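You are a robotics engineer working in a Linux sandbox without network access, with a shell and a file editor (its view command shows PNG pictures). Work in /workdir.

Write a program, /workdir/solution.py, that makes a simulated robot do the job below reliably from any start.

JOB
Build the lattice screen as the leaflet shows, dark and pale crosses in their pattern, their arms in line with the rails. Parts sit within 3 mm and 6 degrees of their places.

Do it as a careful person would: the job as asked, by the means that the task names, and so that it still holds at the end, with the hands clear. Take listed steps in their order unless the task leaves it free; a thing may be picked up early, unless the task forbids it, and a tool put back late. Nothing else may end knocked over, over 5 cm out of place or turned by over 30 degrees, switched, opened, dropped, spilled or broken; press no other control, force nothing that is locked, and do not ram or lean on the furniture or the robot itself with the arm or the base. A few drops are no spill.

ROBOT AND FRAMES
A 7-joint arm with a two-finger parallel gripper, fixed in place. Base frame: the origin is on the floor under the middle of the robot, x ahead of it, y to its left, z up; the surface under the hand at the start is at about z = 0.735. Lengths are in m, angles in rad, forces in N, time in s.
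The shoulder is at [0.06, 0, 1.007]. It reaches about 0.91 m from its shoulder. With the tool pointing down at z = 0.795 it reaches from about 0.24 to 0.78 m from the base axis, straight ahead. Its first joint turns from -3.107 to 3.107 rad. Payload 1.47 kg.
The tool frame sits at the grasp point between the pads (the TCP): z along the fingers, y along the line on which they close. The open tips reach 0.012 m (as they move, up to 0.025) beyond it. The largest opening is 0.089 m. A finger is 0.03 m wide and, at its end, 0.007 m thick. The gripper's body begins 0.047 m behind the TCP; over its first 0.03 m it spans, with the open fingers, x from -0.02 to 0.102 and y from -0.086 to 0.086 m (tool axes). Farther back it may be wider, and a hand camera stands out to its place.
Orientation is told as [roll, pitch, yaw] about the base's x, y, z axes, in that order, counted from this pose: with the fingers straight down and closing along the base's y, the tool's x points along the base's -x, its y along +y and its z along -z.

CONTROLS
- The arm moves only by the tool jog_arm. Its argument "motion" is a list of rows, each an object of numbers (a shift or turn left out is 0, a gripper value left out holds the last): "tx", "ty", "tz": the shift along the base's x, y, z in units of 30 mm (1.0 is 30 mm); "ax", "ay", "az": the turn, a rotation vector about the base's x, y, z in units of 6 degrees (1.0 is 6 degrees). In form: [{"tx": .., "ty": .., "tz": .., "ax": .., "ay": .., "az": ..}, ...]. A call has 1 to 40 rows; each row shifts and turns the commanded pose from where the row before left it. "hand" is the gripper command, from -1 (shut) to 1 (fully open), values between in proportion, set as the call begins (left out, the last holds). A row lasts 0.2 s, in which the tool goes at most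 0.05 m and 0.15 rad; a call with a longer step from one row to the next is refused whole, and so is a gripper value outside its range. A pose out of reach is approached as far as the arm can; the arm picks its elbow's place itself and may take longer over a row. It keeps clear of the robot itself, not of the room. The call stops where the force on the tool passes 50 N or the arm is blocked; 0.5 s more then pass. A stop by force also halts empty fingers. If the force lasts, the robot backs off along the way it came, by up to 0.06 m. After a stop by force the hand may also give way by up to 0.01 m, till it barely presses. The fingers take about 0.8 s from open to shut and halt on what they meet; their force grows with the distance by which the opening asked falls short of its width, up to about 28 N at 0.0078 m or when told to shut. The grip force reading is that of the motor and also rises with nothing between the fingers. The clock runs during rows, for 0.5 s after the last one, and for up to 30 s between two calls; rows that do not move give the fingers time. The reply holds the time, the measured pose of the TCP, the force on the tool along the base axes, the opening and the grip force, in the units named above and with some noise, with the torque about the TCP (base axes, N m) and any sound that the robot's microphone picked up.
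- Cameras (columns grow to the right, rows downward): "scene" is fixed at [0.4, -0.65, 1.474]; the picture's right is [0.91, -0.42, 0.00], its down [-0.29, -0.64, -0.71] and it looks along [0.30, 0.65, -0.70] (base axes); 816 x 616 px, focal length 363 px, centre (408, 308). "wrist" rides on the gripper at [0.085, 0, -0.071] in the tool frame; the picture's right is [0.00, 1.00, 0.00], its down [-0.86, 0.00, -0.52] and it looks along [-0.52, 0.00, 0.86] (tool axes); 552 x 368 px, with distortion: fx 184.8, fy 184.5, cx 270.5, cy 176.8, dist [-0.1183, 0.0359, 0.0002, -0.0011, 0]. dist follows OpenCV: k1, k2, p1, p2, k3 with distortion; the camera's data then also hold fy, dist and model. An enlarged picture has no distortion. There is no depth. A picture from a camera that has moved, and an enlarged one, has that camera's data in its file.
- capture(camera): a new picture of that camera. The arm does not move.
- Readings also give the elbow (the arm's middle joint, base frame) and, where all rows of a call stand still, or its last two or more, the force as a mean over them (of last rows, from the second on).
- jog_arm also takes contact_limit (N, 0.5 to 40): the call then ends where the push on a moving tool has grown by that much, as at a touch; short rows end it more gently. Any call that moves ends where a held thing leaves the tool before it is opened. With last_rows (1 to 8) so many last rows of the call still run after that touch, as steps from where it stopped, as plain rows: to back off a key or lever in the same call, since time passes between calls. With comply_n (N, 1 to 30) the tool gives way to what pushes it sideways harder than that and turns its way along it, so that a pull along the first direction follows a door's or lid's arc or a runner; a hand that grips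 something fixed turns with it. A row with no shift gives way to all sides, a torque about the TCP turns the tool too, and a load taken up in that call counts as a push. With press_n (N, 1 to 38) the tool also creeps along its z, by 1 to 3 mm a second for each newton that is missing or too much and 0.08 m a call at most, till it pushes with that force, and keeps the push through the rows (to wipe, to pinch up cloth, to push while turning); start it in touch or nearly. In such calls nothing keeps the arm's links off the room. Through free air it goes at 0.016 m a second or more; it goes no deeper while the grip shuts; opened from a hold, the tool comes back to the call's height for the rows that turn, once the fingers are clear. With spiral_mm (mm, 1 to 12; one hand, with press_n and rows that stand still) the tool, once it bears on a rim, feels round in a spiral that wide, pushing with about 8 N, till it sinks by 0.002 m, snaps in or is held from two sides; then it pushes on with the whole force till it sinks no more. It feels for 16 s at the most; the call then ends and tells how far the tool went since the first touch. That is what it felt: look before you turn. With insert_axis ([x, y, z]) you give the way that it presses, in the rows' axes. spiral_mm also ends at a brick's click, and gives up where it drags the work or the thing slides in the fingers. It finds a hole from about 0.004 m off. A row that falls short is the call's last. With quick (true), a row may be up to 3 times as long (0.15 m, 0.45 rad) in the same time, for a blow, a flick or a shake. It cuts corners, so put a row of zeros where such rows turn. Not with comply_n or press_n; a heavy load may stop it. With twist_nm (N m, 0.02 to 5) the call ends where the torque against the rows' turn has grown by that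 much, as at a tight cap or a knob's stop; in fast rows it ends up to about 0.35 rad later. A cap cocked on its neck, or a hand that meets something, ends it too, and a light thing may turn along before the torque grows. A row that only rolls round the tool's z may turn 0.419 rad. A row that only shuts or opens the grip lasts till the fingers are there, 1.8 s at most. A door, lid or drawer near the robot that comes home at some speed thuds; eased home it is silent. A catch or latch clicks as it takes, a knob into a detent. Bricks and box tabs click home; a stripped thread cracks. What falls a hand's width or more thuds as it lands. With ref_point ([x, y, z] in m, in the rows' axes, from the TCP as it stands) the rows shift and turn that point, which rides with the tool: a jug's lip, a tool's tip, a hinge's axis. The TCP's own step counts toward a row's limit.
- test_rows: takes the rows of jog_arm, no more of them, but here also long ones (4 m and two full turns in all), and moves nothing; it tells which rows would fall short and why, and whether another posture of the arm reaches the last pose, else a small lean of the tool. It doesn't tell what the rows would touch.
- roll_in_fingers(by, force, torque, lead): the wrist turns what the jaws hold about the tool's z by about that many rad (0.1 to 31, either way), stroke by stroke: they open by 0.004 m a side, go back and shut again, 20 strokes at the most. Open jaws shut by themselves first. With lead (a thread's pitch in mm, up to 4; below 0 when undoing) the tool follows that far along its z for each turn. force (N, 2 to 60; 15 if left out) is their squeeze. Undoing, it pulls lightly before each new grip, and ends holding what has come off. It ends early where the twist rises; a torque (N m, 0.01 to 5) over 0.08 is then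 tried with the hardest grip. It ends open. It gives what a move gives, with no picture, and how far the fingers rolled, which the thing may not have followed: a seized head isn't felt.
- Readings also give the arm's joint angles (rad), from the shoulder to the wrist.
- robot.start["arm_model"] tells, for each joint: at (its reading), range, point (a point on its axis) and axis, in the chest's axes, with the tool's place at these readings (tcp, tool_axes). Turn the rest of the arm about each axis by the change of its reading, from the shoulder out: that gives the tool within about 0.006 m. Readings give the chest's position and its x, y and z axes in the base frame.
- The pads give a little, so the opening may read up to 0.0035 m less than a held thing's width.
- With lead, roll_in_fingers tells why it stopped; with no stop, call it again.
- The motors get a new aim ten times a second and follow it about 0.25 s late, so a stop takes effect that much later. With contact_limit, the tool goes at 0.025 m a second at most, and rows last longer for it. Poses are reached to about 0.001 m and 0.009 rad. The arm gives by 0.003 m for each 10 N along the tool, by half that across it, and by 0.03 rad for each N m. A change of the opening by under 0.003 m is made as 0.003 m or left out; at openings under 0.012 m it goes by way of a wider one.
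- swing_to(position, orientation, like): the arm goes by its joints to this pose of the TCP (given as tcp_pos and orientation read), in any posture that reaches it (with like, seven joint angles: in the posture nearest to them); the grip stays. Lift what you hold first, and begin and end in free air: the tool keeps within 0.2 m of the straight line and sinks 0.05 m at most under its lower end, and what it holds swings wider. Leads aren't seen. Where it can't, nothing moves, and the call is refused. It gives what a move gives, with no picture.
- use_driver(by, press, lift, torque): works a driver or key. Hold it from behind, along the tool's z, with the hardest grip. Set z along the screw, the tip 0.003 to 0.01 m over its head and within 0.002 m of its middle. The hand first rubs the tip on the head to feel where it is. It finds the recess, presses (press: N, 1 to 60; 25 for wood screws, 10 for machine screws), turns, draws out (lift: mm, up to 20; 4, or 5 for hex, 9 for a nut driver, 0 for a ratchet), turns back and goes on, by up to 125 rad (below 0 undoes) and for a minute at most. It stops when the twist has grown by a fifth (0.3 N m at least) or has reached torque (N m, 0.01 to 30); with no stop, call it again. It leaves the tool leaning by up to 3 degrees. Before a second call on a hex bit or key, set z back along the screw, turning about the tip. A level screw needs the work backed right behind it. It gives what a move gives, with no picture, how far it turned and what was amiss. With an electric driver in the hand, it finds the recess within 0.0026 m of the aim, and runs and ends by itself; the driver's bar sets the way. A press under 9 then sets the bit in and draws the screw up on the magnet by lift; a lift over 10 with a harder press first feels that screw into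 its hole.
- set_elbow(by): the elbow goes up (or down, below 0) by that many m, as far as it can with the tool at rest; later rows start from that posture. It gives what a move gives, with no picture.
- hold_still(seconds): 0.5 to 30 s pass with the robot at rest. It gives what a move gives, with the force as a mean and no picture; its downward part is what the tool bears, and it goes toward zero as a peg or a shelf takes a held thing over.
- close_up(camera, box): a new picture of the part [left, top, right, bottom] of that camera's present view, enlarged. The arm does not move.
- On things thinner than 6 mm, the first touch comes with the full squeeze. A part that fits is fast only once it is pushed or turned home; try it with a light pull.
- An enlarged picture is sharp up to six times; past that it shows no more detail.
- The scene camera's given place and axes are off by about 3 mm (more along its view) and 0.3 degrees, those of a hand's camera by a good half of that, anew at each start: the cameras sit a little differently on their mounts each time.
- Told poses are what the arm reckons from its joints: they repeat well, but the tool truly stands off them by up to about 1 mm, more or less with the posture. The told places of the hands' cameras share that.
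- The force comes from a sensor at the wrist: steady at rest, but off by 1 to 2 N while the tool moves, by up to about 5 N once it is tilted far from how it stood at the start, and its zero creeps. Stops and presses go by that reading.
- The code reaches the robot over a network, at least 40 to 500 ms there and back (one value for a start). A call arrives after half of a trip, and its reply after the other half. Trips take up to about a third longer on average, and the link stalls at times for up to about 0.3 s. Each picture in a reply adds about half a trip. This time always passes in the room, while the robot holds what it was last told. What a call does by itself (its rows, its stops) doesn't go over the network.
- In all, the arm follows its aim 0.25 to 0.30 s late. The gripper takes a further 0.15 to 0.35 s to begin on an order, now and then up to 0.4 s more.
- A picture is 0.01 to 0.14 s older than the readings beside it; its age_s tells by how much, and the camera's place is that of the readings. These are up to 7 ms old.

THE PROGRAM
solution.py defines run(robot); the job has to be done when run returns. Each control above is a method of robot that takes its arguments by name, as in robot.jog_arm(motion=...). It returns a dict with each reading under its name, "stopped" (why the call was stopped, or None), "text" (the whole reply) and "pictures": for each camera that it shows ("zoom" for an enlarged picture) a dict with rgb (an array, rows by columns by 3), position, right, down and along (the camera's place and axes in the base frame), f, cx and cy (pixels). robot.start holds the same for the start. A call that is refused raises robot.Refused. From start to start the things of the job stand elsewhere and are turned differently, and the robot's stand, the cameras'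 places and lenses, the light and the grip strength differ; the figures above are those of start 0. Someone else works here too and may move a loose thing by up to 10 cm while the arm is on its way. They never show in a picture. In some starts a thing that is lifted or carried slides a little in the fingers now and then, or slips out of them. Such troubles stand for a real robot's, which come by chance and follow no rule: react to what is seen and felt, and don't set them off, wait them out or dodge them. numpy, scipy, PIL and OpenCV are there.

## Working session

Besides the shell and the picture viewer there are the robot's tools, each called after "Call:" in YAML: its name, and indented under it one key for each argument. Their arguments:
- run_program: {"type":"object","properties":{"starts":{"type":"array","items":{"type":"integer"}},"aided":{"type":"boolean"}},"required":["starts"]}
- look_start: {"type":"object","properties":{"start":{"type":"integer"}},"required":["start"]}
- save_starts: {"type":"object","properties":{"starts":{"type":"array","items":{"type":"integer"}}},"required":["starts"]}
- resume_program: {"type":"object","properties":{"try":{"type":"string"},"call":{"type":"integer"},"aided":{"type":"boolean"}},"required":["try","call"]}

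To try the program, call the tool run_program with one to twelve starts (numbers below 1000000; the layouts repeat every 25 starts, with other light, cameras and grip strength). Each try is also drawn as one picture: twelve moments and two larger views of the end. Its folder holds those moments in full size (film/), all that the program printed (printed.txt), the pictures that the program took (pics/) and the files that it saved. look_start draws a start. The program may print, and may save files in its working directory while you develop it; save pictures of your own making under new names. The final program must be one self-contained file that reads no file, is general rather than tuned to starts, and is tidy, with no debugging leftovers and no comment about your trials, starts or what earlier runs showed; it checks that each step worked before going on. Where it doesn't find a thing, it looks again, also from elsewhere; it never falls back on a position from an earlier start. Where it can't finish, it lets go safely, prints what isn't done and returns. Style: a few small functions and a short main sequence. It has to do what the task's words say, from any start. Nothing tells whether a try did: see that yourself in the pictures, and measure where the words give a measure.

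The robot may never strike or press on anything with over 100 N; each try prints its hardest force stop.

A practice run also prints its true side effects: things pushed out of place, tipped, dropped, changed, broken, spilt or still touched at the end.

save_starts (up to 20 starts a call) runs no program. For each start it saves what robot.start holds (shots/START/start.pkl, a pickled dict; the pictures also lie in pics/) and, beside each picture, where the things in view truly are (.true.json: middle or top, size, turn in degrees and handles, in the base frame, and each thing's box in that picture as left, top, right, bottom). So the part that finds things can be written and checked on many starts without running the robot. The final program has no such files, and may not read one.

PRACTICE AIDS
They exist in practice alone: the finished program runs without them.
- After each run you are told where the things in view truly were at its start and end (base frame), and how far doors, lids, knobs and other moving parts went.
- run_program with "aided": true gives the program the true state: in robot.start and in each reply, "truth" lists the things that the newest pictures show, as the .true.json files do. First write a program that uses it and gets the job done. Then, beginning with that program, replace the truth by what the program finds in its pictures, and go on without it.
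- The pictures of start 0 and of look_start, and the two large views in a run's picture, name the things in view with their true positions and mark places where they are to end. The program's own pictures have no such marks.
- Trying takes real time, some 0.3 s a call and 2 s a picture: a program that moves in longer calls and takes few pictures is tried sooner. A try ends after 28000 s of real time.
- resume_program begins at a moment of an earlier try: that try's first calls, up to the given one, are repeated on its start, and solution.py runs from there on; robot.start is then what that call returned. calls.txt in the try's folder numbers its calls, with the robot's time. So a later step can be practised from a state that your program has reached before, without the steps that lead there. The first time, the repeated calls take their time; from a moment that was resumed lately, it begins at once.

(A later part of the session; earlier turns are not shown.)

```bash
cd /workdir && sed -n 321,600p src/f_build.py
```

```text
        arm, thing.pose, views = self.arm, where, []
        arm.grip(way.opening)
        self.travel(backed(where @ way.tool, APPROACH))
        for first in (True, False):
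            views.append(arm.picture_of(thing.points))
            if not self.refine(thing, views, (2, 2, 0.6), 4):
                raise Mishap(f"the {thing.kind} is not where it was")
            if first and not near(thing.pose, where, 2.5 * MM, 5 * DEG):
                return False
            if first:
                arm.move(backed(thing.pose @ way.tool, 35 * MM), rest=0)
            arm.glide(thing.pose @ way.tool, 5 * MM, contact_limit=6)
            if not near(arm.tool, thing.pose @ way.tool, 3 * MM, 3 * DEG):
                raise Mishap(f"the fingers met something at the {thing.kind}")
        if way.rolled:
            arm.glide(nudged(arm.aim, -5 * MM * Z), MM, contact_limit=3)
        arm.grip(0)
        self.loose.remove(thing)
        self.held, self.grasp, thing.moves = thing, way, thing.moves + 1
        self.in_hand = inverse(arm.tool) @ thing.pose @ way.tool @ inverse(way.hold)
        self.in_hand[1, 3] = inverse(way.hold)[1, 3]
        arm.move(nudged(arm.aim, 22 * MM * Z), pace=8 * MM)
        self.look_at_held()
        return True

    def press(self, tool):
        """Goes down till the held part bears; gives how high above this pose the tool then is."""
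        if self.arm.glide(nudged(tool, -5 * MM * Z), 1.5 * MM, rest=0, contact_limit=4):
            self.arm.glide(self.arm.tool)
        note("lowered, high by", ((self.arm.tool - tool)[:3, 3] / MM).round(1))
        return self.arm.tool[2, 3] - tool[2, 3]

    def lower(self, goal, exact):
        """Lets the held part down on its goal; tells whether it got as far down, or exactly that far."""
        arm, tool = self.arm, goal @ inverse(self.in_hand)
        arm.move(nudged(tool, 14 * MM * Z), pace=6 * MM, rest=0)
        high = self.press(tool)
        if self.holding and 2.5 * MM < high < 10 * MM:
            # A peg has caught on the rim of its hole: shake it in.
            t = np.linspace(0, 2 * np.pi, 25)
            arm.follow(nudged(tool, np.c_[np.sin(2 * t), np.sin(3 * t), high / MM - 0.5 - 0.4 * t] * MM),
                       contact_limit=12)
            high = self.press(tool)
        if self.holding and (abs(high) if exact else high) < 3.5 * MM:
            return True
        arm.move(nudged(arm.tool, max(HOVER - high, 5 * MM) * Z), pace=5 * MM)
        return False

    def put(self, goals, bearer=None):
        """Sets the held part on the best of the goals, which may ride on a bearer that is looked at first."""
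        thing, bearer_pose = self.held, bearer.pose if bearer else None
        # The crest can't be made out against a rail of the same wood, so it waits beside it.
        waiting = HOVER * Z - 0.07 * self.foot.pose[:3, 1] * bool(bearer and thing.kind == "crest")
        for attempt in range(8):
            goal, in_hand = self.deliver(goals), self.in_hand
            self.travel(nudged(goal @ inverse(in_hand), waiting))
            view = self.look_at_held([apply(goal, lattice((-0.06, -0.02, -0.035), (0.06, 0.02, -0.025), 1))])
            if not near(in_hand, self.in_hand, 3 * MM, 4 * DEG):
                continue
            if bearer and thing.kind != "rail":
                self.refine(bearer, [view], 0.7, (0.1, 0.1, 0.3))
                goal = bearer.pose @ inverse(bearer_pose) @ goal
            aside = 0.5 * MM * np.sqrt(attempt) * np.array([np.cos(2.4 * attempt), np.sin(2.4 * attempt), 0])
            if self.lower(nudged(goal, aside), exact=bool(bearer)):
                self.let_go(goal)
                if not self.refine(thing, [self.arm.picture_of(thing.points)], (1.5, 1.5, 1), 3):
                    raise Mishap(f"the {thing.kind} did not stay as it was put")
                return
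        raise Mishap(f"the {thing.kind} does not go in")

    def let_go(self, where):
        thing, self.held = self.held, None
        thing.pose = where
        self.loose.append(thing)
        self.arm.grip(self.grasp.opening)
        self.arm.move(backed(self.arm.aim, RETREAT), pace=10 * MM)

    def rack_places(self, kind):
        """The poses in which the part stands in a rack."""
        holes = {"cross": HOLES, "finial": HOLES, "crest": {"long rack": [0]}}.get(kind, {})
        return [where for rack in self.fixed for x in holes.get(rack.kind, ()) for where in turns_of(
            kind, rack.pose @ pose((x * MM, 0, 6 * MM + SEAT[kind])), 15 if kind == "cross" else 180)]

    def mat_places(self, kind, rest):
        """The poses in which the part rests like this on the mat, well inside its edge."""
        skin = apply(rest, SHAPES[kind].skin)
        spots = (pose((x, y, -skin[:, 2].min()), turn * DEG * Z) for x, y, turn in
                 grid(np.arange(-0.3, 0.31, 0.03), np.arange(-0.21, 0.06, 0.03), range(0, 360, 30)))
        return [self.mat.pose @ spot @ rest for spot in spots if apply(spot, skin)[:, 1].min() > -0.25]

    def free_places(self, thing, places, sunk=0):
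        """(cost, pose) for those of the places that are free and out of the screen's way."""
        relief, goals = self.relief(without=thing, finished=True), []
        for where in places:
            points = apply(where, thing.shape.skin[::3])
            points[:, 2] = np.maximum(points[:, 2], points[:, 2].min() + sunk) + 7.5 * MM
            if relief.margin(points) >= 8 * MM:
                goals.append(((not sunk) + np.linalg.norm(where[:3, 3] - thing.place), where))
        return goals

    def handy(self, thing, goals, rest):
        """Those of the goals from which the part can be taken again, the awkward ones at a higher cost."""
        relief = self.relief(without=thing, finished=True)
        poses, again = np.reshape([where for _, where in goals], (-1, 4, 4)), []
        for tool, opening in retakes(thing.kind, rest):
            margins = relief.margin_at(poses @ tool, hand_points(opening)[::3])
            again.append(workable(self.linkage, relief, poses @ tool, APPROACH)
                         + np.where(margins >= 4 * MM, crowding(margins), np.inf))
        return [(cost + more, where) for (cost, where), more in zip(goals, np.min(again, axis=0)) if more < np.inf]

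    def parking(self, thing):
        """Goals where the part can wait the right way up."""
        goals = self.free_places(thing, self.rack_places(thing.kind), sunk=8.5 * MM)
        if thing.kind in ("rail", "crest"):
            goals += self.free_places(thing, self.mat_places(thing.kind, np.eye(4)))
        return self.handy(thing, goals, np.eye(4))

    def layovers(self, thing):
        """Goals on the way to upright for a part that can't be righted in one go."""
        if thing.kind == "rail":        # let go at a slant, it drops on its broad side
            return self.free_places(thing, self.mat_places("rail", pose(turn=45 * DEG * X)))
        if thing.kind == "crest":       # laid over an end of the top rail, it can be taken by its faces
            top, relief = self.slots[-1].below.part, self.relief(without=thing)
            ends = [top.pose @ pose(turn=side * 90 * DEG * Z) @ pose((0, -96 * MM, 16 * MM)) @ LYING
                    for side in (-1, 1) if top]
            return [(0, where) for end in ends if self.plan(Thing("crest", end), self.parking(thing), False, relief)
                    for where in turns_of("crest", end)]
        spin = np.arctan2(*thing.pose[2, :2])
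        if thing.kind == "cross":       # it lies with its arms level, or with one of them touching
            level = np.pi * np.round(spin / np.pi)
            spin = level + np.clip(np.round((spin - level) / (15 * DEG)), -1, 1) * 15 * DEG
        rest = LYING @ pose(turn=spin * Z)
        goals = self.handy(thing, self.free_places(thing, self.mat_places(thing.kind, rest)), rest)
        return [(cost + 200 * drop, nudged(same, drop * Z))
                for cost, where in goals for same in alike(thing.kind, where) for drop in (0, 5 * MM)]

    def pinned(self, thing):
        """Whether another part is in the way of lifting this one."""
        others = [other for other in self.loose + self.placed if other is not thing]
        return Relief(others, self.table).margin(thing.points + 14 * MM * Z) == 0

    def plan(self, thing, goals, firm, relief=None):
        """The best pickup that also serves one of the goals, as (cost, pose, grasp), or None."""
        relief, best, serving = relief or self.relief(without=thing), None, 0
        if not goals or thing.moves > 4 or self.pinned(thing):
            return None
        for cost, margin, where, way in itertools.islice(pickups(self.linkage, relief, thing, firm, goals), 120):
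            if best and cost > best[0] - serving / 2:
                break
            cost += crowding(margin)
            goal = (not best or cost < best[0]) and delivery(self.linkage, relief, goals, way.hold, way.opening)
            if goal and (not best or cost + goal[0] < best[0]):
                best, serving = (cost + goal[0], where, way), goal[0]
        return best

    def deliver(self, goals):
        """The best goal for the part as it really lies in the fingers."""
        now = self.arm.tool @ self.in_hand
        goals = [(cost + 0.1 * np.linalg.norm(where[:3, :3] - now[:3, :3]), where) for cost, where in goals]
        goal = delivery(self.linkage, self.relief(), goals, inverse(self.in_hand), self.grasp.opening)
        if not goal:
            raise Mishap(f"the {self.held.kind} lies badly in the fingers")
        return goal[1]

    def carry(self, thing, goals, bearer=None):
        """Moves the part to one of the goals, firmly held if they are on a bearer; tells whether it can."""
        for _ in range(4):
            pickup = self.plan(thing, goals, firm=bool(bearer))
            note("CARRY" if not bearer else "", thing.kind, thing.place.round(3), len(goals), bool(pickup))
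            if not pickup:
                return False
            if self.pick(thing, *pickup[1:]):
                self.put(goals, bearer)
                return True
        raise Mishap(f"the {thing.kind} looks different every time")

    def park(self, thing):
        return self.carry(thing, self.parking(thing))

    def install(self, slot, parts):
        """Puts the handiest of the parts in the slot; tells whether one can be taken firmly enough."""
        goals = [(0, where) for where in turns_of(slot.kind, slot.pose)]
        plans = {thing: self.plan(thing, goals, firm=True) for thing in parts}
        thing = min(filter(plans.get, parts), default=None,
                    key=lambda thing: plans[thing][0] + 8 * min(self.distance_from_screen(thing), 0.18))
        if not (thing and self.carry(thing, goals, slot.below.part)):
            return False
        if slot.suits(thing, 2 * MM, 4 * DEG):
            self.loose.remove(thing)
            slot.part = thing
            if slot.kind == "rail":
                thing.pose = levelled(thing.pose, self.foot.pose[:3, 0])
        return True

    def distance_from_screen(self, thing):
        x, y, _ = apply(inverse(self.foot.pose), thing.place)
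        return np.hypot(max(abs(x) - 0.1, 0), y)

    def on_screen(self, thing):
        x, y, z = apply(inverse(self.foot.pose), thing.points).T
        return ((abs(x) < 0.105) & (abs(y) < 0.02) & (z > 0)).any()

    def clear_site(self):
        """Parks the parts that the rising screen would shut in."""
        later = Relief(self.fixed + self.finished_screen(), self.table)
        for thing in sorted(self.loose, key=self.distance_from_screen):
            distance, behind = self.distance_from_screen(thing), apply(inverse(self.foot.pose), thing.place)[1] > -0.03
            upright = slant(thing.pose) < 25 * DEG
            if thing.moves or upright and (distance > 0.15 or (thing.kind == "cross" and not behind)):
                continue
            ways = itertools.islice(pickups(self.linkage, later, thing, firm=upright), 8)
            roomy = any(margin >= 8 * MM or not upright for _, margin, _, _ in ways)
            if not roomy or (behind and distance < 0.13) or (not upright and distance < 0.2):
                self.park(thing)

    def fill(self, slot):
        """Does the next thing that is needed to get a part into this slot."""
        intruders = list(filter(self.on_screen, self.loose))
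        if self.install(slot, list(filter(slot.takes, intruders or self.loose))):
            return
        parts = intruders or sorted(filter(slot.takes, self.loose), key=self.distance_from_screen)
        neighbours = [other for other in self.loose if not other.moves and other not in parts
                      and any(np.linalg.norm(other.place - thing.place) < 0.15 for thing in parts)]
        if not (any(map(self.park, parts)) or any(self.carry(thing, self.layovers(thing)) for thing in parts)
                or any(map(self.park, neighbours))):
            raise Mishap(f"no {slot} can be taken")

    def open_slots(self):
        return [slot for slot in self.slots if not slot.part]

    def build(self):
        """Fills the slots in the leaflet's order, and looks each tier over before going on."""
        self.clear_site()
        while self.open_slots():
            slot = self.open_slots()[0]
            self.fill(slot)
            if slot.part and (slot.along > 0.05 or slot.kind == "rail" or not self.open_slots()):
                self.inspect()

    def set_down(self):
        """Lowers the held part till it touches, over a free spot of the mat if there is a way, and lets go."""
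        arm, rest = self.arm, DOWN @ self.in_hand
        rest[:3, 3] = 0
        with suppress(Mishap):
            goals = self.free_places(self.held, self.mat_places(self.held.kind, rest))
            self.travel(self.deliver([(cost, nudged(where, HOVER * Z)) for cost, where in goals]) @ inverse(self.in_hand))
        arm.glide(nudged(arm.aim, (TABLE - arm.aim[2, 3]) * Z), 3 * MM, contact_limit=3)
        self.let_go(arm.tool @ self.in_hand)

    def recover(self):
        """Gets the hand empty and clear of everything."""
        arm = self.arm
        if self.held:
            arm.glide(nudged(arm.tool, 10 * MM * Z), 4 * MM, rest=5)
        with suppress(Mishap):
            if self.holding:
                self.put(self.parking(self.held))
        with suppress(Mishap):
            if self.holding:
                self.set_down()
        self.held = None
        arm.glide(backed(arm.tool, 30 * MM), 8 * MM)
        arm.glide(nudged(arm.tool, 20 * MM * Z))


def run(robot):
    builder, setbacks = Builder(robot), []
    while setbacks.count(len(builder.placed)) < 4:
        try:
            builder.survey()
            note(experiment(builder))
            builder.build()
            print("The screen is built.")
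            return
        except (Mishap, robot.Refused) as mishap:
            print("Looking again:", mishap)
            note("MISHAP", mishap)
            setbacks.append(len(builder.placed))
            builder.recover()
    print("Not done:", ", ".join(map(str, builder.open_slots())) or "the screen")
```

Call:
run_program:
  starts: [1,5,10,2,8,4]

```text
start 1: the program ran to its end; ended at 1002 s after 620 calls; force stops 0; side effects: none; picture: runs/013_start1/film.png
truly, at the start (base frame, m): dark turned cross middle [0.231, 0.449, 0.778], turned -111.0 degrees; pale turned cross middle [0.498, 0.178, 0.778], turned -9.0 degrees; pale turned cross middle [0.383, 0.414, 0.778], turned -170.0 degrees; dark turned cross middle [0.288, 0.385, 0.778], turned -40.0 degrees; lattice rail middle [0.284, 0.666, 0.753], turned -45.0 degrees; pale turned cross middle [0.358, 0.358, 0.778], turned 107.0 degrees; dark turned cross middle [0.107, 0.597, 0.778], turned 94.0 degrees; dark turned cross middle [0.138, 0.68, 0.778], turned -153.0 degrees; pale turned cross middle [0.421, 0.291, 0.778], turned -41.0 degrees; lattice rail middle [0.327, 0.765, 0.753], turned 126.0 degrees; dark turned cross middle [0.245, 0.641, 0.778], turned -42.0 degrees; pale turned cross middle [0.638, 0.098, 0.778], turned 66.0 degrees; pale turned cross middle [0.463, 0.316, 0.778], turned -70.0 degrees; dark turned cross middle [0.155, 0.547, 0.778], turned 117.0 degrees; lattice rail middle [0.659, 0.291, 0.753], turned -45.0 degrees; arched crest middle [0.817, 0.329, 0.768], turned -81.0 degrees
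truly, at the end (base frame, m): dark turned cross middle [0.49, 0.462, 0.874], turned -45.0 degrees; pale turned cross middle [0.419, 0.532, 0.874], turned -44.0 degrees; pale turned cross middle [0.454, 0.497, 0.804], turned 135.0 degrees; dark turned cross middle [0.525, 0.426, 0.804], turned -45.0 degrees; lattice rail middle [0.472, 0.48, 0.909], turned -45.0 degrees; pale turned cross middle [0.489, 0.461, 0.804], turned 136.0 degrees; dark turned cross middle [0.418, 0.532, 0.804], turned 135.0 degrees; dark turned cross middle [0.419, 0.532, 0.944], turned 135.0 degrees; pale turned cross middle [0.454, 0.497, 0.944], turned -45.0 degrees; lattice rail middle [0.472, 0.48, 0.979], turned 135.0 degrees; dark turned cross middle [0.525, 0.427, 0.944], turned -45.0 degrees; pale turned cross middle [0.525, 0.426, 0.874], turned 134.0 degrees; pale turned cross middle [0.49, 0.462, 0.944], turned -45.0 degrees; dark turned cross middle [0.454, 0.497, 0.874], turned 135.0 degrees; lattice rail middle [0.472, 0.479, 0.839], turned -45.0 degrees; arched crest middle [0.472, 0.48, 1.004], turned -45.0 degrees
The screen is built.

start 5: the program ran to its end; ended at 1300 s after 704 calls; force stops 0; side effects: none; picture: runs/013_start5/film.png
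truly, at the start (base frame, m): dark turned cross middle [0.322, 0.277, 0.778], turned 95.0 degrees; pale turned cross middle [0.34, 0.179, 0.778], turned -120.0 degrees; pale turned cross middle [0.265, 0.315, 0.778], turned -5.0 degrees; dark turned cross middle [-0.077, 0.559, 0.745], turned -165.0 degrees; lattice rail middle [0.178, 0.56, 0.753], turned -45.0 degrees; pale turned cross middle [0.737, 0.2, 0.778], turned -107.0 degrees; dark turned cross middle [0.001, 0.47, 0.778], turned 144.0 degrees; dark turned cross middle [0.28, 0.207, 0.778], turned -25.0 degrees; pale turned cross middle [0.395, 0.221, 0.778], turned 138.0 degrees; lattice rail middle [0.224, 0.67, 0.753], turned 1.0 degrees; dark turned cross middle [0.179, 0.482, 0.778], turned -95.0 degrees; pale turned cross middle [0.598, -0.021, 0.745], turned 180.0 degrees; pale turned cross middle [0.45, 0.009, 0.778], turned 161.0 degrees; dark turned cross middle [0.032, 0.565, 0.754], turned -143.0 degrees; lattice rail middle [0.57, 0.16, 0.753], turned -34.0 degrees; arched crest middle [0.687, 0.279, 0.768], turned 24.0 degrees
truly, at the end (base frame, m): dark turned cross middle [0.312, 0.426, 0.804], turned 135.0 degrees; pale turned cross middle [0.418, 0.319, 0.874], turned -45.0 degrees; pale turned cross middle [0.348, 0.391, 0.804], turned -45.0 degrees; dark turned cross middle [0.419, 0.32, 0.944], turned 135.0 degrees; lattice rail middle [0.365, 0.373, 0.839], turned -45.0 degrees; pale turned cross middle [0.348, 0.39, 0.944], turned -45.0 degrees; dark turned cross middle [0.383, 0.355, 0.874], turned 134.0 degrees; dark turned cross middle [0.348, 0.391, 0.874], turned -45.0 degrees; pale turned cross middle [0.383, 0.355, 0.804], turned 135.0 degrees; lattice rail middle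 [0.366, 0.373, 0.979], turned -45.0 degrees; dark turned cross middle [0.418, 0.32, 0.804], turned -45.0 degrees; pale turned cross middle [0.383, 0.355, 0.944], turned -45.0 degrees; pale turned cross middle [0.313, 0.426, 0.874], turned 135.0 degrees; dark turned cross middle [0.313, 0.426, 0.944], turned -45.0 degrees; lattice rail middle [0.366, 0.373, 0.909], turned -45.0 degrees; arched crest middle [0.366, 0.373, 1.004], turned -45.0 degrees
The screen is built.

start 10: the program ran to its end; ended at 1766 s after 1141 calls; force stops 0; side effects: none; picture: runs/013_start10/film.png
truly, at the start (base frame, m): dark turned cross middle [0.24, 0.481, 0.778], turned -81.0 degrees; pale turned cross middle [0.546, 0.048, 0.778], turned 39.0 degrees; pale turned cross middle [0.443, 0.085, 0.778], turned 104.0 degrees; dark turned cross middle [0.195, 0.325, 0.778], turned 170.0 degrees; lattice rail middle [0.213, 0.595, 0.753], turned -45.0 degrees; pale turned cross middle [0.312, 0.33, 0.778], turned -148.0 degrees; dark turned cross middle [0.273, 0.262, 0.778], turned -62.0 degrees; dark turned cross middle [0.336, 0.281, 0.778], turned 48.0 degrees; pale turned cross middle [0.491, 0.054, 0.778], turned 41.0 degrees; lattice rail middle [0.263, 0.645, 0.753], turned -45.0 degrees; dark turned cross middle [0.084, 0.61, 0.778], turned -98.0 degrees; pale turned cross middle [0.546, 0.191, 0.778], turned 140.0 degrees; pale turned cross middle [0.495, 0.144, 0.778], turned 143.0 degrees; dark turned cross middle [0.016, 0.554, 0.778], turned 84.0 degrees; lattice rail middle [0.588, 0.221, 0.753], turned -45.0 degrees; arched crest middle [0.653, 0.265, 0.772], turned -115.0 degrees
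truly, at the end (base frame, m): dark turned cross middle [0.314, 0.43, 0.77], turned -53.0 degrees; pale turned cross middle [0.465, 0.132, 0.782], turned -180.0 degrees; pale turned cross middle [0.351, 0.396, 0.77], turned 130.0 degrees; dark turned cross middle [0.422, 0.32, 0.77], turned 145.0 degrees; lattice rail middle [0.342, 0.349, 0.757], turned -45.0 degrees; pale turned cross middle [0.368, 0.269, 0.757], turned 135.0 degrees; dark turned cross middle [0.315, 0.212, 0.754], turned -42.0 degrees; dark turned cross middle [0.206, 0.323, 0.754], turned 130.0 degrees; pale turned cross middle [0.279, 0.255, 0.754], turned -52.0 degrees; lattice rail middle [0.29, 0.297, 0.757], turned -45.0 degrees; dark turned cross middle [0.333, 0.305, 0.757], turned -45.0 degrees; pale turned cross middle [0.385, 0.359, 0.77], turned 129.0 degrees; pale turned cross middle [0.262, 0.375, 0.757], turned 135.0 degrees; dark turned cross middle [0.298, 0.341, 0.757], turned 135.0 degrees; lattice rail middle [0.413, 0.486, 0.757], turned 132.0 degrees; arched crest middle [0.336, 0.347, 0.777], turned -46.0 degrees
Looking again: experiment
Looking again: the crest does not go in
Looking again: the arm is held up on its way
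Looking again: the fingers met something at the cross
Looking again: the rail is not where it was
Looking again: the rail is not where it was
Looking again: the rail is not where it was
Not done: dark cross, cross, cross, dark cross, rail, cross, dark cross, dark cross, cross, rail, dark cross, cross, cross, dark cross, rail, crest, finial, finial

start 2: the program ran to its end; ended at 1167 s after 684 calls; force stops 0; side effects: none; picture: runs/013_start2/film.png
truly, at the start (base frame, m): dark turned cross middle [0.133, 0.552, 0.761], turned 136.0 degrees; pale turned cross middle [0.235, 0.277, 0.778], turned 67.0 degrees; pale turned cross middle [0.539, 0.055, 0.778], turned 137.0 degrees; dark turned cross middle [-0.051, 0.565, 0.745], turned -126.0 degrees; lattice rail middle [0.178, 0.56, 0.753], turned -45.0 degrees; pale turned cross middle [0.32, 0.212, 0.778], turned 23.0 degrees; dark turned cross middle [-0.01, 0.477, 0.778], turned 173.0 degrees; dark turned cross middle [0.303, 0.276, 0.778], turned -118.0 degrees; pale turned cross middle [0.436, 0.154, 0.778], turned -13.0 degrees; lattice rail middle [0.266, 0.667, 0.753], turned 23.0 degrees; dark turned cross middle [0.211, 0.343, 0.778], turned -118.0 degrees; pale turned cross middle [0.581, 0.084, 0.778], turned -169.0 degrees; pale turned cross middle [0.768, 0.137, 0.745], turned 75.0 degrees; dark turned cross middle [0.055, 0.574, 0.778], turned -151.0 degrees; lattice rail middle [0.553, 0.185, 0.753], turned -45.0 degrees; arched crest middle [0.456, 0.4, 0.768], turned 155.0 degrees
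truly, at the end (base frame, m): dark turned cross middle [0.348, 0.39, 0.874], turned -45.0 degrees; pale turned cross middle [0.313, 0.425, 0.874], turned 135.0 degrees; pale turned cross middle [0.349, 0.39, 0.944], turned 135.0 degrees; dark turned cross middle [0.42, 0.32, 0.944], turned 135.0 degrees; lattice rail middle [0.366, 0.372, 0.839], turned -45.0 degrees; pale turned cross middle [0.348, 0.39, 0.804], turned -45.0 degrees; dark turned cross middle [0.313, 0.425, 0.944], turned 135.0 degrees; dark turned cross middle [0.313, 0.426, 0.804], turned -45.0 degrees; pale turned cross middle [0.383, 0.355, 0.804], turned -45.0 degrees; lattice rail middle [0.367, 0.373, 0.909], turned -45.0 degrees; dark turned cross middle [0.419, 0.32, 0.804], turned -45.0 degrees; pale turned cross middle [0.42, 0.32, 0.874], turned 135.0 degrees; pale turned cross middle [0.385, 0.355, 0.944], turned -44.0 degrees; dark turned cross middle [0.384, 0.355, 0.874], turned 135.0 degrees; lattice rail middle [0.367, 0.373, 0.979], turned -45.0 degrees; arched crest middle [0.367, 0.373, 1.004], turned 135.0 degrees
The screen is built.

start 8: the program ran to its end; ended at 1568 s after 960 calls; force stops 0; side effects: none; picture: runs/013_start8/film.png
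truly, at the start (base frame, m): dark turned cross middle [0.121, 0.616, 0.778], turned 47.0 degrees; pale turned cross middle [0.299, 0.243, 0.778], turned -61.0 degrees; pale turned cross middle [0.499, 0.177, 0.778], turned -88.0 degrees; dark turned cross middle [0.22, 0.37, 0.778], turned 70.0 degrees; lattice rail middle [-0.011, 0.766, 0.753], turned -8.0 degrees; pale turned cross middle [0.387, 0.149, 0.778], turned -46.0 degrees; dark turned cross middle [-0.116, 0.741, 0.745], turned 39.0 degrees; dark turned cross middle [0.146, 0.48, 0.778], turned -121.0 degrees; pale turned cross middle [0.435, 0.219, 0.758], turned 93.0 degrees; lattice rail middle [0.186, 0.776, 0.753], turned -46.0 degrees; dark turned cross middle [0.076, 0.644, 0.778], turned -9.0 degrees; pale turned cross middle [0.145, 0.401, 0.778], turned -163.0 degrees; pale turned cross middle [0.283, 0.347, 0.778], turned 39.0 degrees; dark turned cross middle [-0.069, 0.607, 0.778], turned -96.0 degrees; lattice rail middle [0.482, 0.327, 0.753], turned -45.0 degrees; arched crest middle [0.403, 0.533, 0.768], turned 124.0 degrees
truly, at the end (base frame, m): dark turned cross middle [0.312, 0.497, 0.874], turned 135.0 degrees; pale turned cross middle [0.242, 0.568, 0.874], turned -45.0 degrees; pale turned cross middle [0.312, 0.497, 0.804], turned -45.0 degrees; dark turned cross middle [0.348, 0.461, 0.804], turned 135.0 degrees; lattice rail middle [0.294, 0.515, 0.979], turned -45.0 degrees; pale turned cross middle [0.347, 0.461, 0.874], turned -45.0 degrees; dark turned cross middle [0.347, 0.462, 0.944], turned -45.0 degrees; dark turned cross middle [0.242, 0.567, 0.804], turned -45.0 degrees; pale turned cross middle [0.312, 0.497, 0.944], turned 135.0 degrees; lattice rail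 middle [0.294, 0.515, 0.909], turned -45.0 degrees; dark turned cross middle [0.277, 0.532, 0.874], turned -45.0 degrees; pale turned cross middle [0.277, 0.533, 0.944], turned 135.0 degrees; pale turned cross middle [0.277, 0.532, 0.804], turned -45.0 degrees; dark turned cross middle [0.241, 0.568, 0.944], turned -45.0 degrees; lattice rail middle [0.295, 0.514, 0.839], turned -45.0 degrees; arched crest middle [0.294, 0.515, 1.004], turned 135.0 degrees
Looking again: the finial does not go in
The screen is built.

start 4: the program ran to its end; ended at 1090 s after 621 calls; force stops 0; side effects: none; picture: runs/013_start4/film.png
truly, at the start (base frame, m): dark turned cross middle [0.254, 0.4, 0.778], turned 96.0 degrees; pale turned cross middle [0.368, 0.233, 0.778], turned -178.0 degrees; pale turned cross middle [0.286, 0.352, 0.778], turned -147.0 degrees; dark turned cross middle [0.109, 0.602, 0.778], turned 81.0 degrees; lattice rail middle [0.213, 0.666, 0.753], turned -45.0 degrees; pale turned cross middle [0.445, 0.273, 0.778], turned -99.0 degrees; dark turned cross middle [0.054, 0.541, 0.778], turned 4.0 degrees; dark turned cross middle [0.209, 0.588, 0.778], turned 19.0 degrees; pale turned cross middle [0.602, 0.162, 0.778], turned 50.0 degrees; lattice rail middle [0.3, 0.793, 0.753], turned -97.0 degrees; dark turned cross middle [0.296, 0.429, 0.778], turned -34.0 degrees; pale turned cross middle [0.409, 0.343, 0.778], turned -175.0 degrees; pale turned cross middle [0.548, 0.079, 0.778], turned 18.0 degrees; dark turned cross middle [0.184, 0.435, 0.778], turned -13.0 degrees; lattice rail middle [0.62, 0.27, 0.753], turned 125.0 degrees; arched crest middle [0.608, 0.433, 0.768], turned 129.0 degrees
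truly, at the end (base frame, m): dark turned cross middle [0.348, 0.533, 0.944], turned 135.0 degrees; pale turned cross middle [0.453, 0.426, 0.874], turned 135.0 degrees; pale turned cross middle [0.382, 0.497, 0.944], turned 135.0 degrees; dark turned cross middle [0.418, 0.461, 0.874], turned 135.0 degrees; lattice rail middle [0.4, 0.479, 0.839], turned -45.0 degrees; pale turned cross middle [0.418, 0.462, 0.804], turned -45.0 degrees; dark turned cross middle [0.454, 0.426, 0.804], turned -45.0 degrees; dark turned cross middle [0.348, 0.532, 0.804], turned -45.0 degrees; pale turned cross middle [0.347, 0.533, 0.874], turned 135.0 degrees; lattice rail middle [0.4, 0.48, 0.979], turned -45.0 degrees; dark turned cross middle [0.453, 0.427, 0.944], turned -45.0 degrees; pale turned cross middle [0.383, 0.497, 0.804], turned 135.0 degrees; pale turned cross middle [0.418, 0.462, 0.944], turned -45.0 degrees; dark turned cross middle [0.383, 0.497, 0.874], turned -45.0 degrees; lattice rail middle [0.4, 0.48, 0.909], turned 135.0 degrees; arched crest middle [0.4, 0.48, 1.004], turned 134.0 degrees
The screen is built.
```

```bash
cd /workdir && grep -nE "PICK|CARRY|MISHAP|OFF COURSE|swivel|swung" runs/013_start10/log.txt | tail -70 | cut -c1-200
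```

```text
1281:269 swivel [-0.31  0.01  0.35  0.   -0.07  0.    0.05] [ 1.68  0.18 -0.    1.67 -0.    1.29  1.57] 0.002 True
1283:269 swung [-0.3  0.4  0.4 -0.  -0.  -2.1]
1311:324 CARRY cross [0.351 0.396 0.77 ] 312 False
1312:325 CARRY cross [0.385 0.359 0.77 ] 312 False
1313:325 CARRY cross [0.314 0.429 0.769] 312 False
1314:326 CARRY cross [0.423 0.32  0.77 ] 312 False
1315:327 CARRY rail [0.413 0.486 0.757] 140 False
1316:327 CARRY crest [0.336 0.347 0.776] 316 False
1317:328 CARRY cross [0.298 0.341 0.757] 312 False
1318:329 CARRY cross [0.369 0.269 0.757] 312 False
1319:329 CARRY cross [0.262 0.375 0.757] 312 False
1320:330 CARRY rail [0.29  0.297 0.757] 127 False
1321:330 CARRY cross [0.28  0.255 0.754] 312 False
1322:331 CARRY cross [0.206 0.322 0.754] 312 False
1323:331 CARRY cross [0.315 0.212 0.754] 312 False
1324:336 CARRY rail [0.401 0.409 0.979] 127 True
1325:336 PICK rail False [0.4015 0.4091 0.9786] firm True rolled False cost 0.33 0.026 0.038 slant 0
1331:337 MISHAP the rail is not where it was
1337:337 swivel [-0.25  0.01  0.28 -0.   -0.06  0.01  0.04] [ 1.75  0.18 -0.    1.67 -0.    1.29 -1.57] 0.001 True
1339:337 swung [-0.2  0.2 -0.1 -0.3 -4.1 -5.5]
1348:338 swivel [ 0.39  0.02 -0.44 -0.    0.09  0.01 -0.07] [ 0.63  0.18 -0.    1.67 -0.    1.29 -1.57] 0.003 True
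1350:338 swung [-0.3 -0.2 -0.1 -0.   0.   5.5]
1358:339 swivel [ 0.46  0.03 -0.52 -0.01  0.11  0.01 -0.08] [ 0.    0.18 -0.    1.67 -0.    1.29  1.57] 0.004 True
1360:339 swung [ 0.2 -0.  -0.3  0.  -0.   2.2]
1369:340 swivel [-0.47  0.03  0.52 -0.   -0.1   0.01  0.08] [ 1.12  0.18 -0.    1.67 -0.    1.29  1.57] 0.004 True
1371:340 swung [-0.3  0.   0.2 -0.5  3.6 -1.8]
1376:340 swivel [-0.29  0.01  0.32 -0.   -0.06  0.    0.05] [ 1.68  0.18 -0.    1.67 -0.    1.29  1.57] 0.001 True
1378:340 swung [ 0.  -0.  -0.1  0.2 -2.  -2.1]
1400:344 CARRY cross [0.351 0.396 0.77 ] 312 False
1401:345 CARRY cross [0.385 0.359 0.77 ] 312 False
1402:345 CARRY cross [0.314 0.429 0.77 ] 312 False
1403:346 CARRY cross [0.423 0.32  0.77 ] 312 False
1404:347 CARRY rail [0.413 0.486 0.757] 140 False
1405:347 CARRY crest [0.336 0.347 0.777] 316 False
1406:348 CARRY cross [0.298 0.341 0.758] 312 False
1407:348 CARRY cross [0.263 0.375 0.757] 312 False
1408:349 CARRY cross [0.369 0.269 0.757] 312 False
1409:350 CARRY rail [0.29  0.297 0.757] 127 False
1410:350 CARRY cross [0.28  0.255 0.754] 312 False
1411:351 CARRY cross [0.206 0.322 0.754] 312 False
1412:351 CARRY cross [0.315 0.212 0.754] 312 False
1413:357 CARRY rail [0.401 0.409 0.979] 127 True
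1414:357 PICK rail False [0.4015 0.4091 0.9786] firm True rolled False cost 0.33 0.026 0.038 slant 0
1420:357 MISHAP the rail is not where it was
1426:357 swivel [-0.25  0.01  0.27 -0.   -0.05  0.    0.04] [ 1.75  0.18 -0.    1.67 -0.    1.29 -1.57] 0.001 True
1428:357 swung [ 0.2  0.2  0.4  1.3  4.3 -5.5]
1437:358 swivel [ 0.4   0.02 -0.45  0.    0.09 -0.   -0.07] [ 0.63  0.18 -0.    1.67 -0.    1.29 -1.57] 0.003 True
1439:358 swung [ 0.2 -0.  -0.3 -2.9  4.   0.5]
1447:359 swivel [ 0.46  0.03 -0.52 -0.01  0.11  0.01 -0.08] [ 0.    0.18 -0.    1.67 -0.    1.29  1.57] 0.004 True
1449:359 swung [ 0.1 -0.1  0.2  0.  -0.   0.2]
1458:360 swivel [-0.47  0.02  0.52 -0.   -0.1   0.01  0.07] [ 1.12  0.18 -0.    1.67 -0.    1.29  1.57] 0.003 True
1460:360 swung [ 0.8 -0.5  0.  -0.9  2.7  2.2]
1465:360 swivel [-0.3   0.01  0.34 -0.   -0.06  0.    0.04] [ 1.68  0.18 -0.    1.67 -0.    1.29  1.57] 0.001 True
1467:360 swung [ 0.4  0.3  0.4 -2.2  1.8  1.9]
1489:364 CARRY cross [0.351 0.396 0.77 ] 312 False
1490:365 CARRY cross [0.385 0.359 0.77 ] 312 False
1491:366 CARRY cross [0.314 0.429 0.77 ] 312 False
1492:366 CARRY cross [0.423 0.32  0.77 ] 312 False
1493:367 CARRY rail [0.413 0.486 0.757] 140 False
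1494:368 CARRY crest [0.336 0.347 0.777] 316 False
1495:368 CARRY cross [0.298 0.341 0.757] 312 False
1496:369 CARRY cross [0.263 0.375 0.757] 312 False
1497:369 CARRY cross [0.369 0.268 0.757] 312 False
1498:370 CARRY rail [0.29  0.297 0.757] 127 False
1499:370 CARRY cross [0.28  0.255 0.754] 312 False
1500:371 CARRY cross [0.206 0.322 0.754] 312 False
1501:371 CARRY cross [0.315 0.212 0.754] 312 False
1502:377 CARRY rail [0.401 0.409 0.979] 127 True
1503:377 PICK rail False [0.4015 0.4091 0.9786] firm True rolled False cost 0.33 0.026 0.038 slant 0
1509:377 MISHAP the rail is not where it was
```

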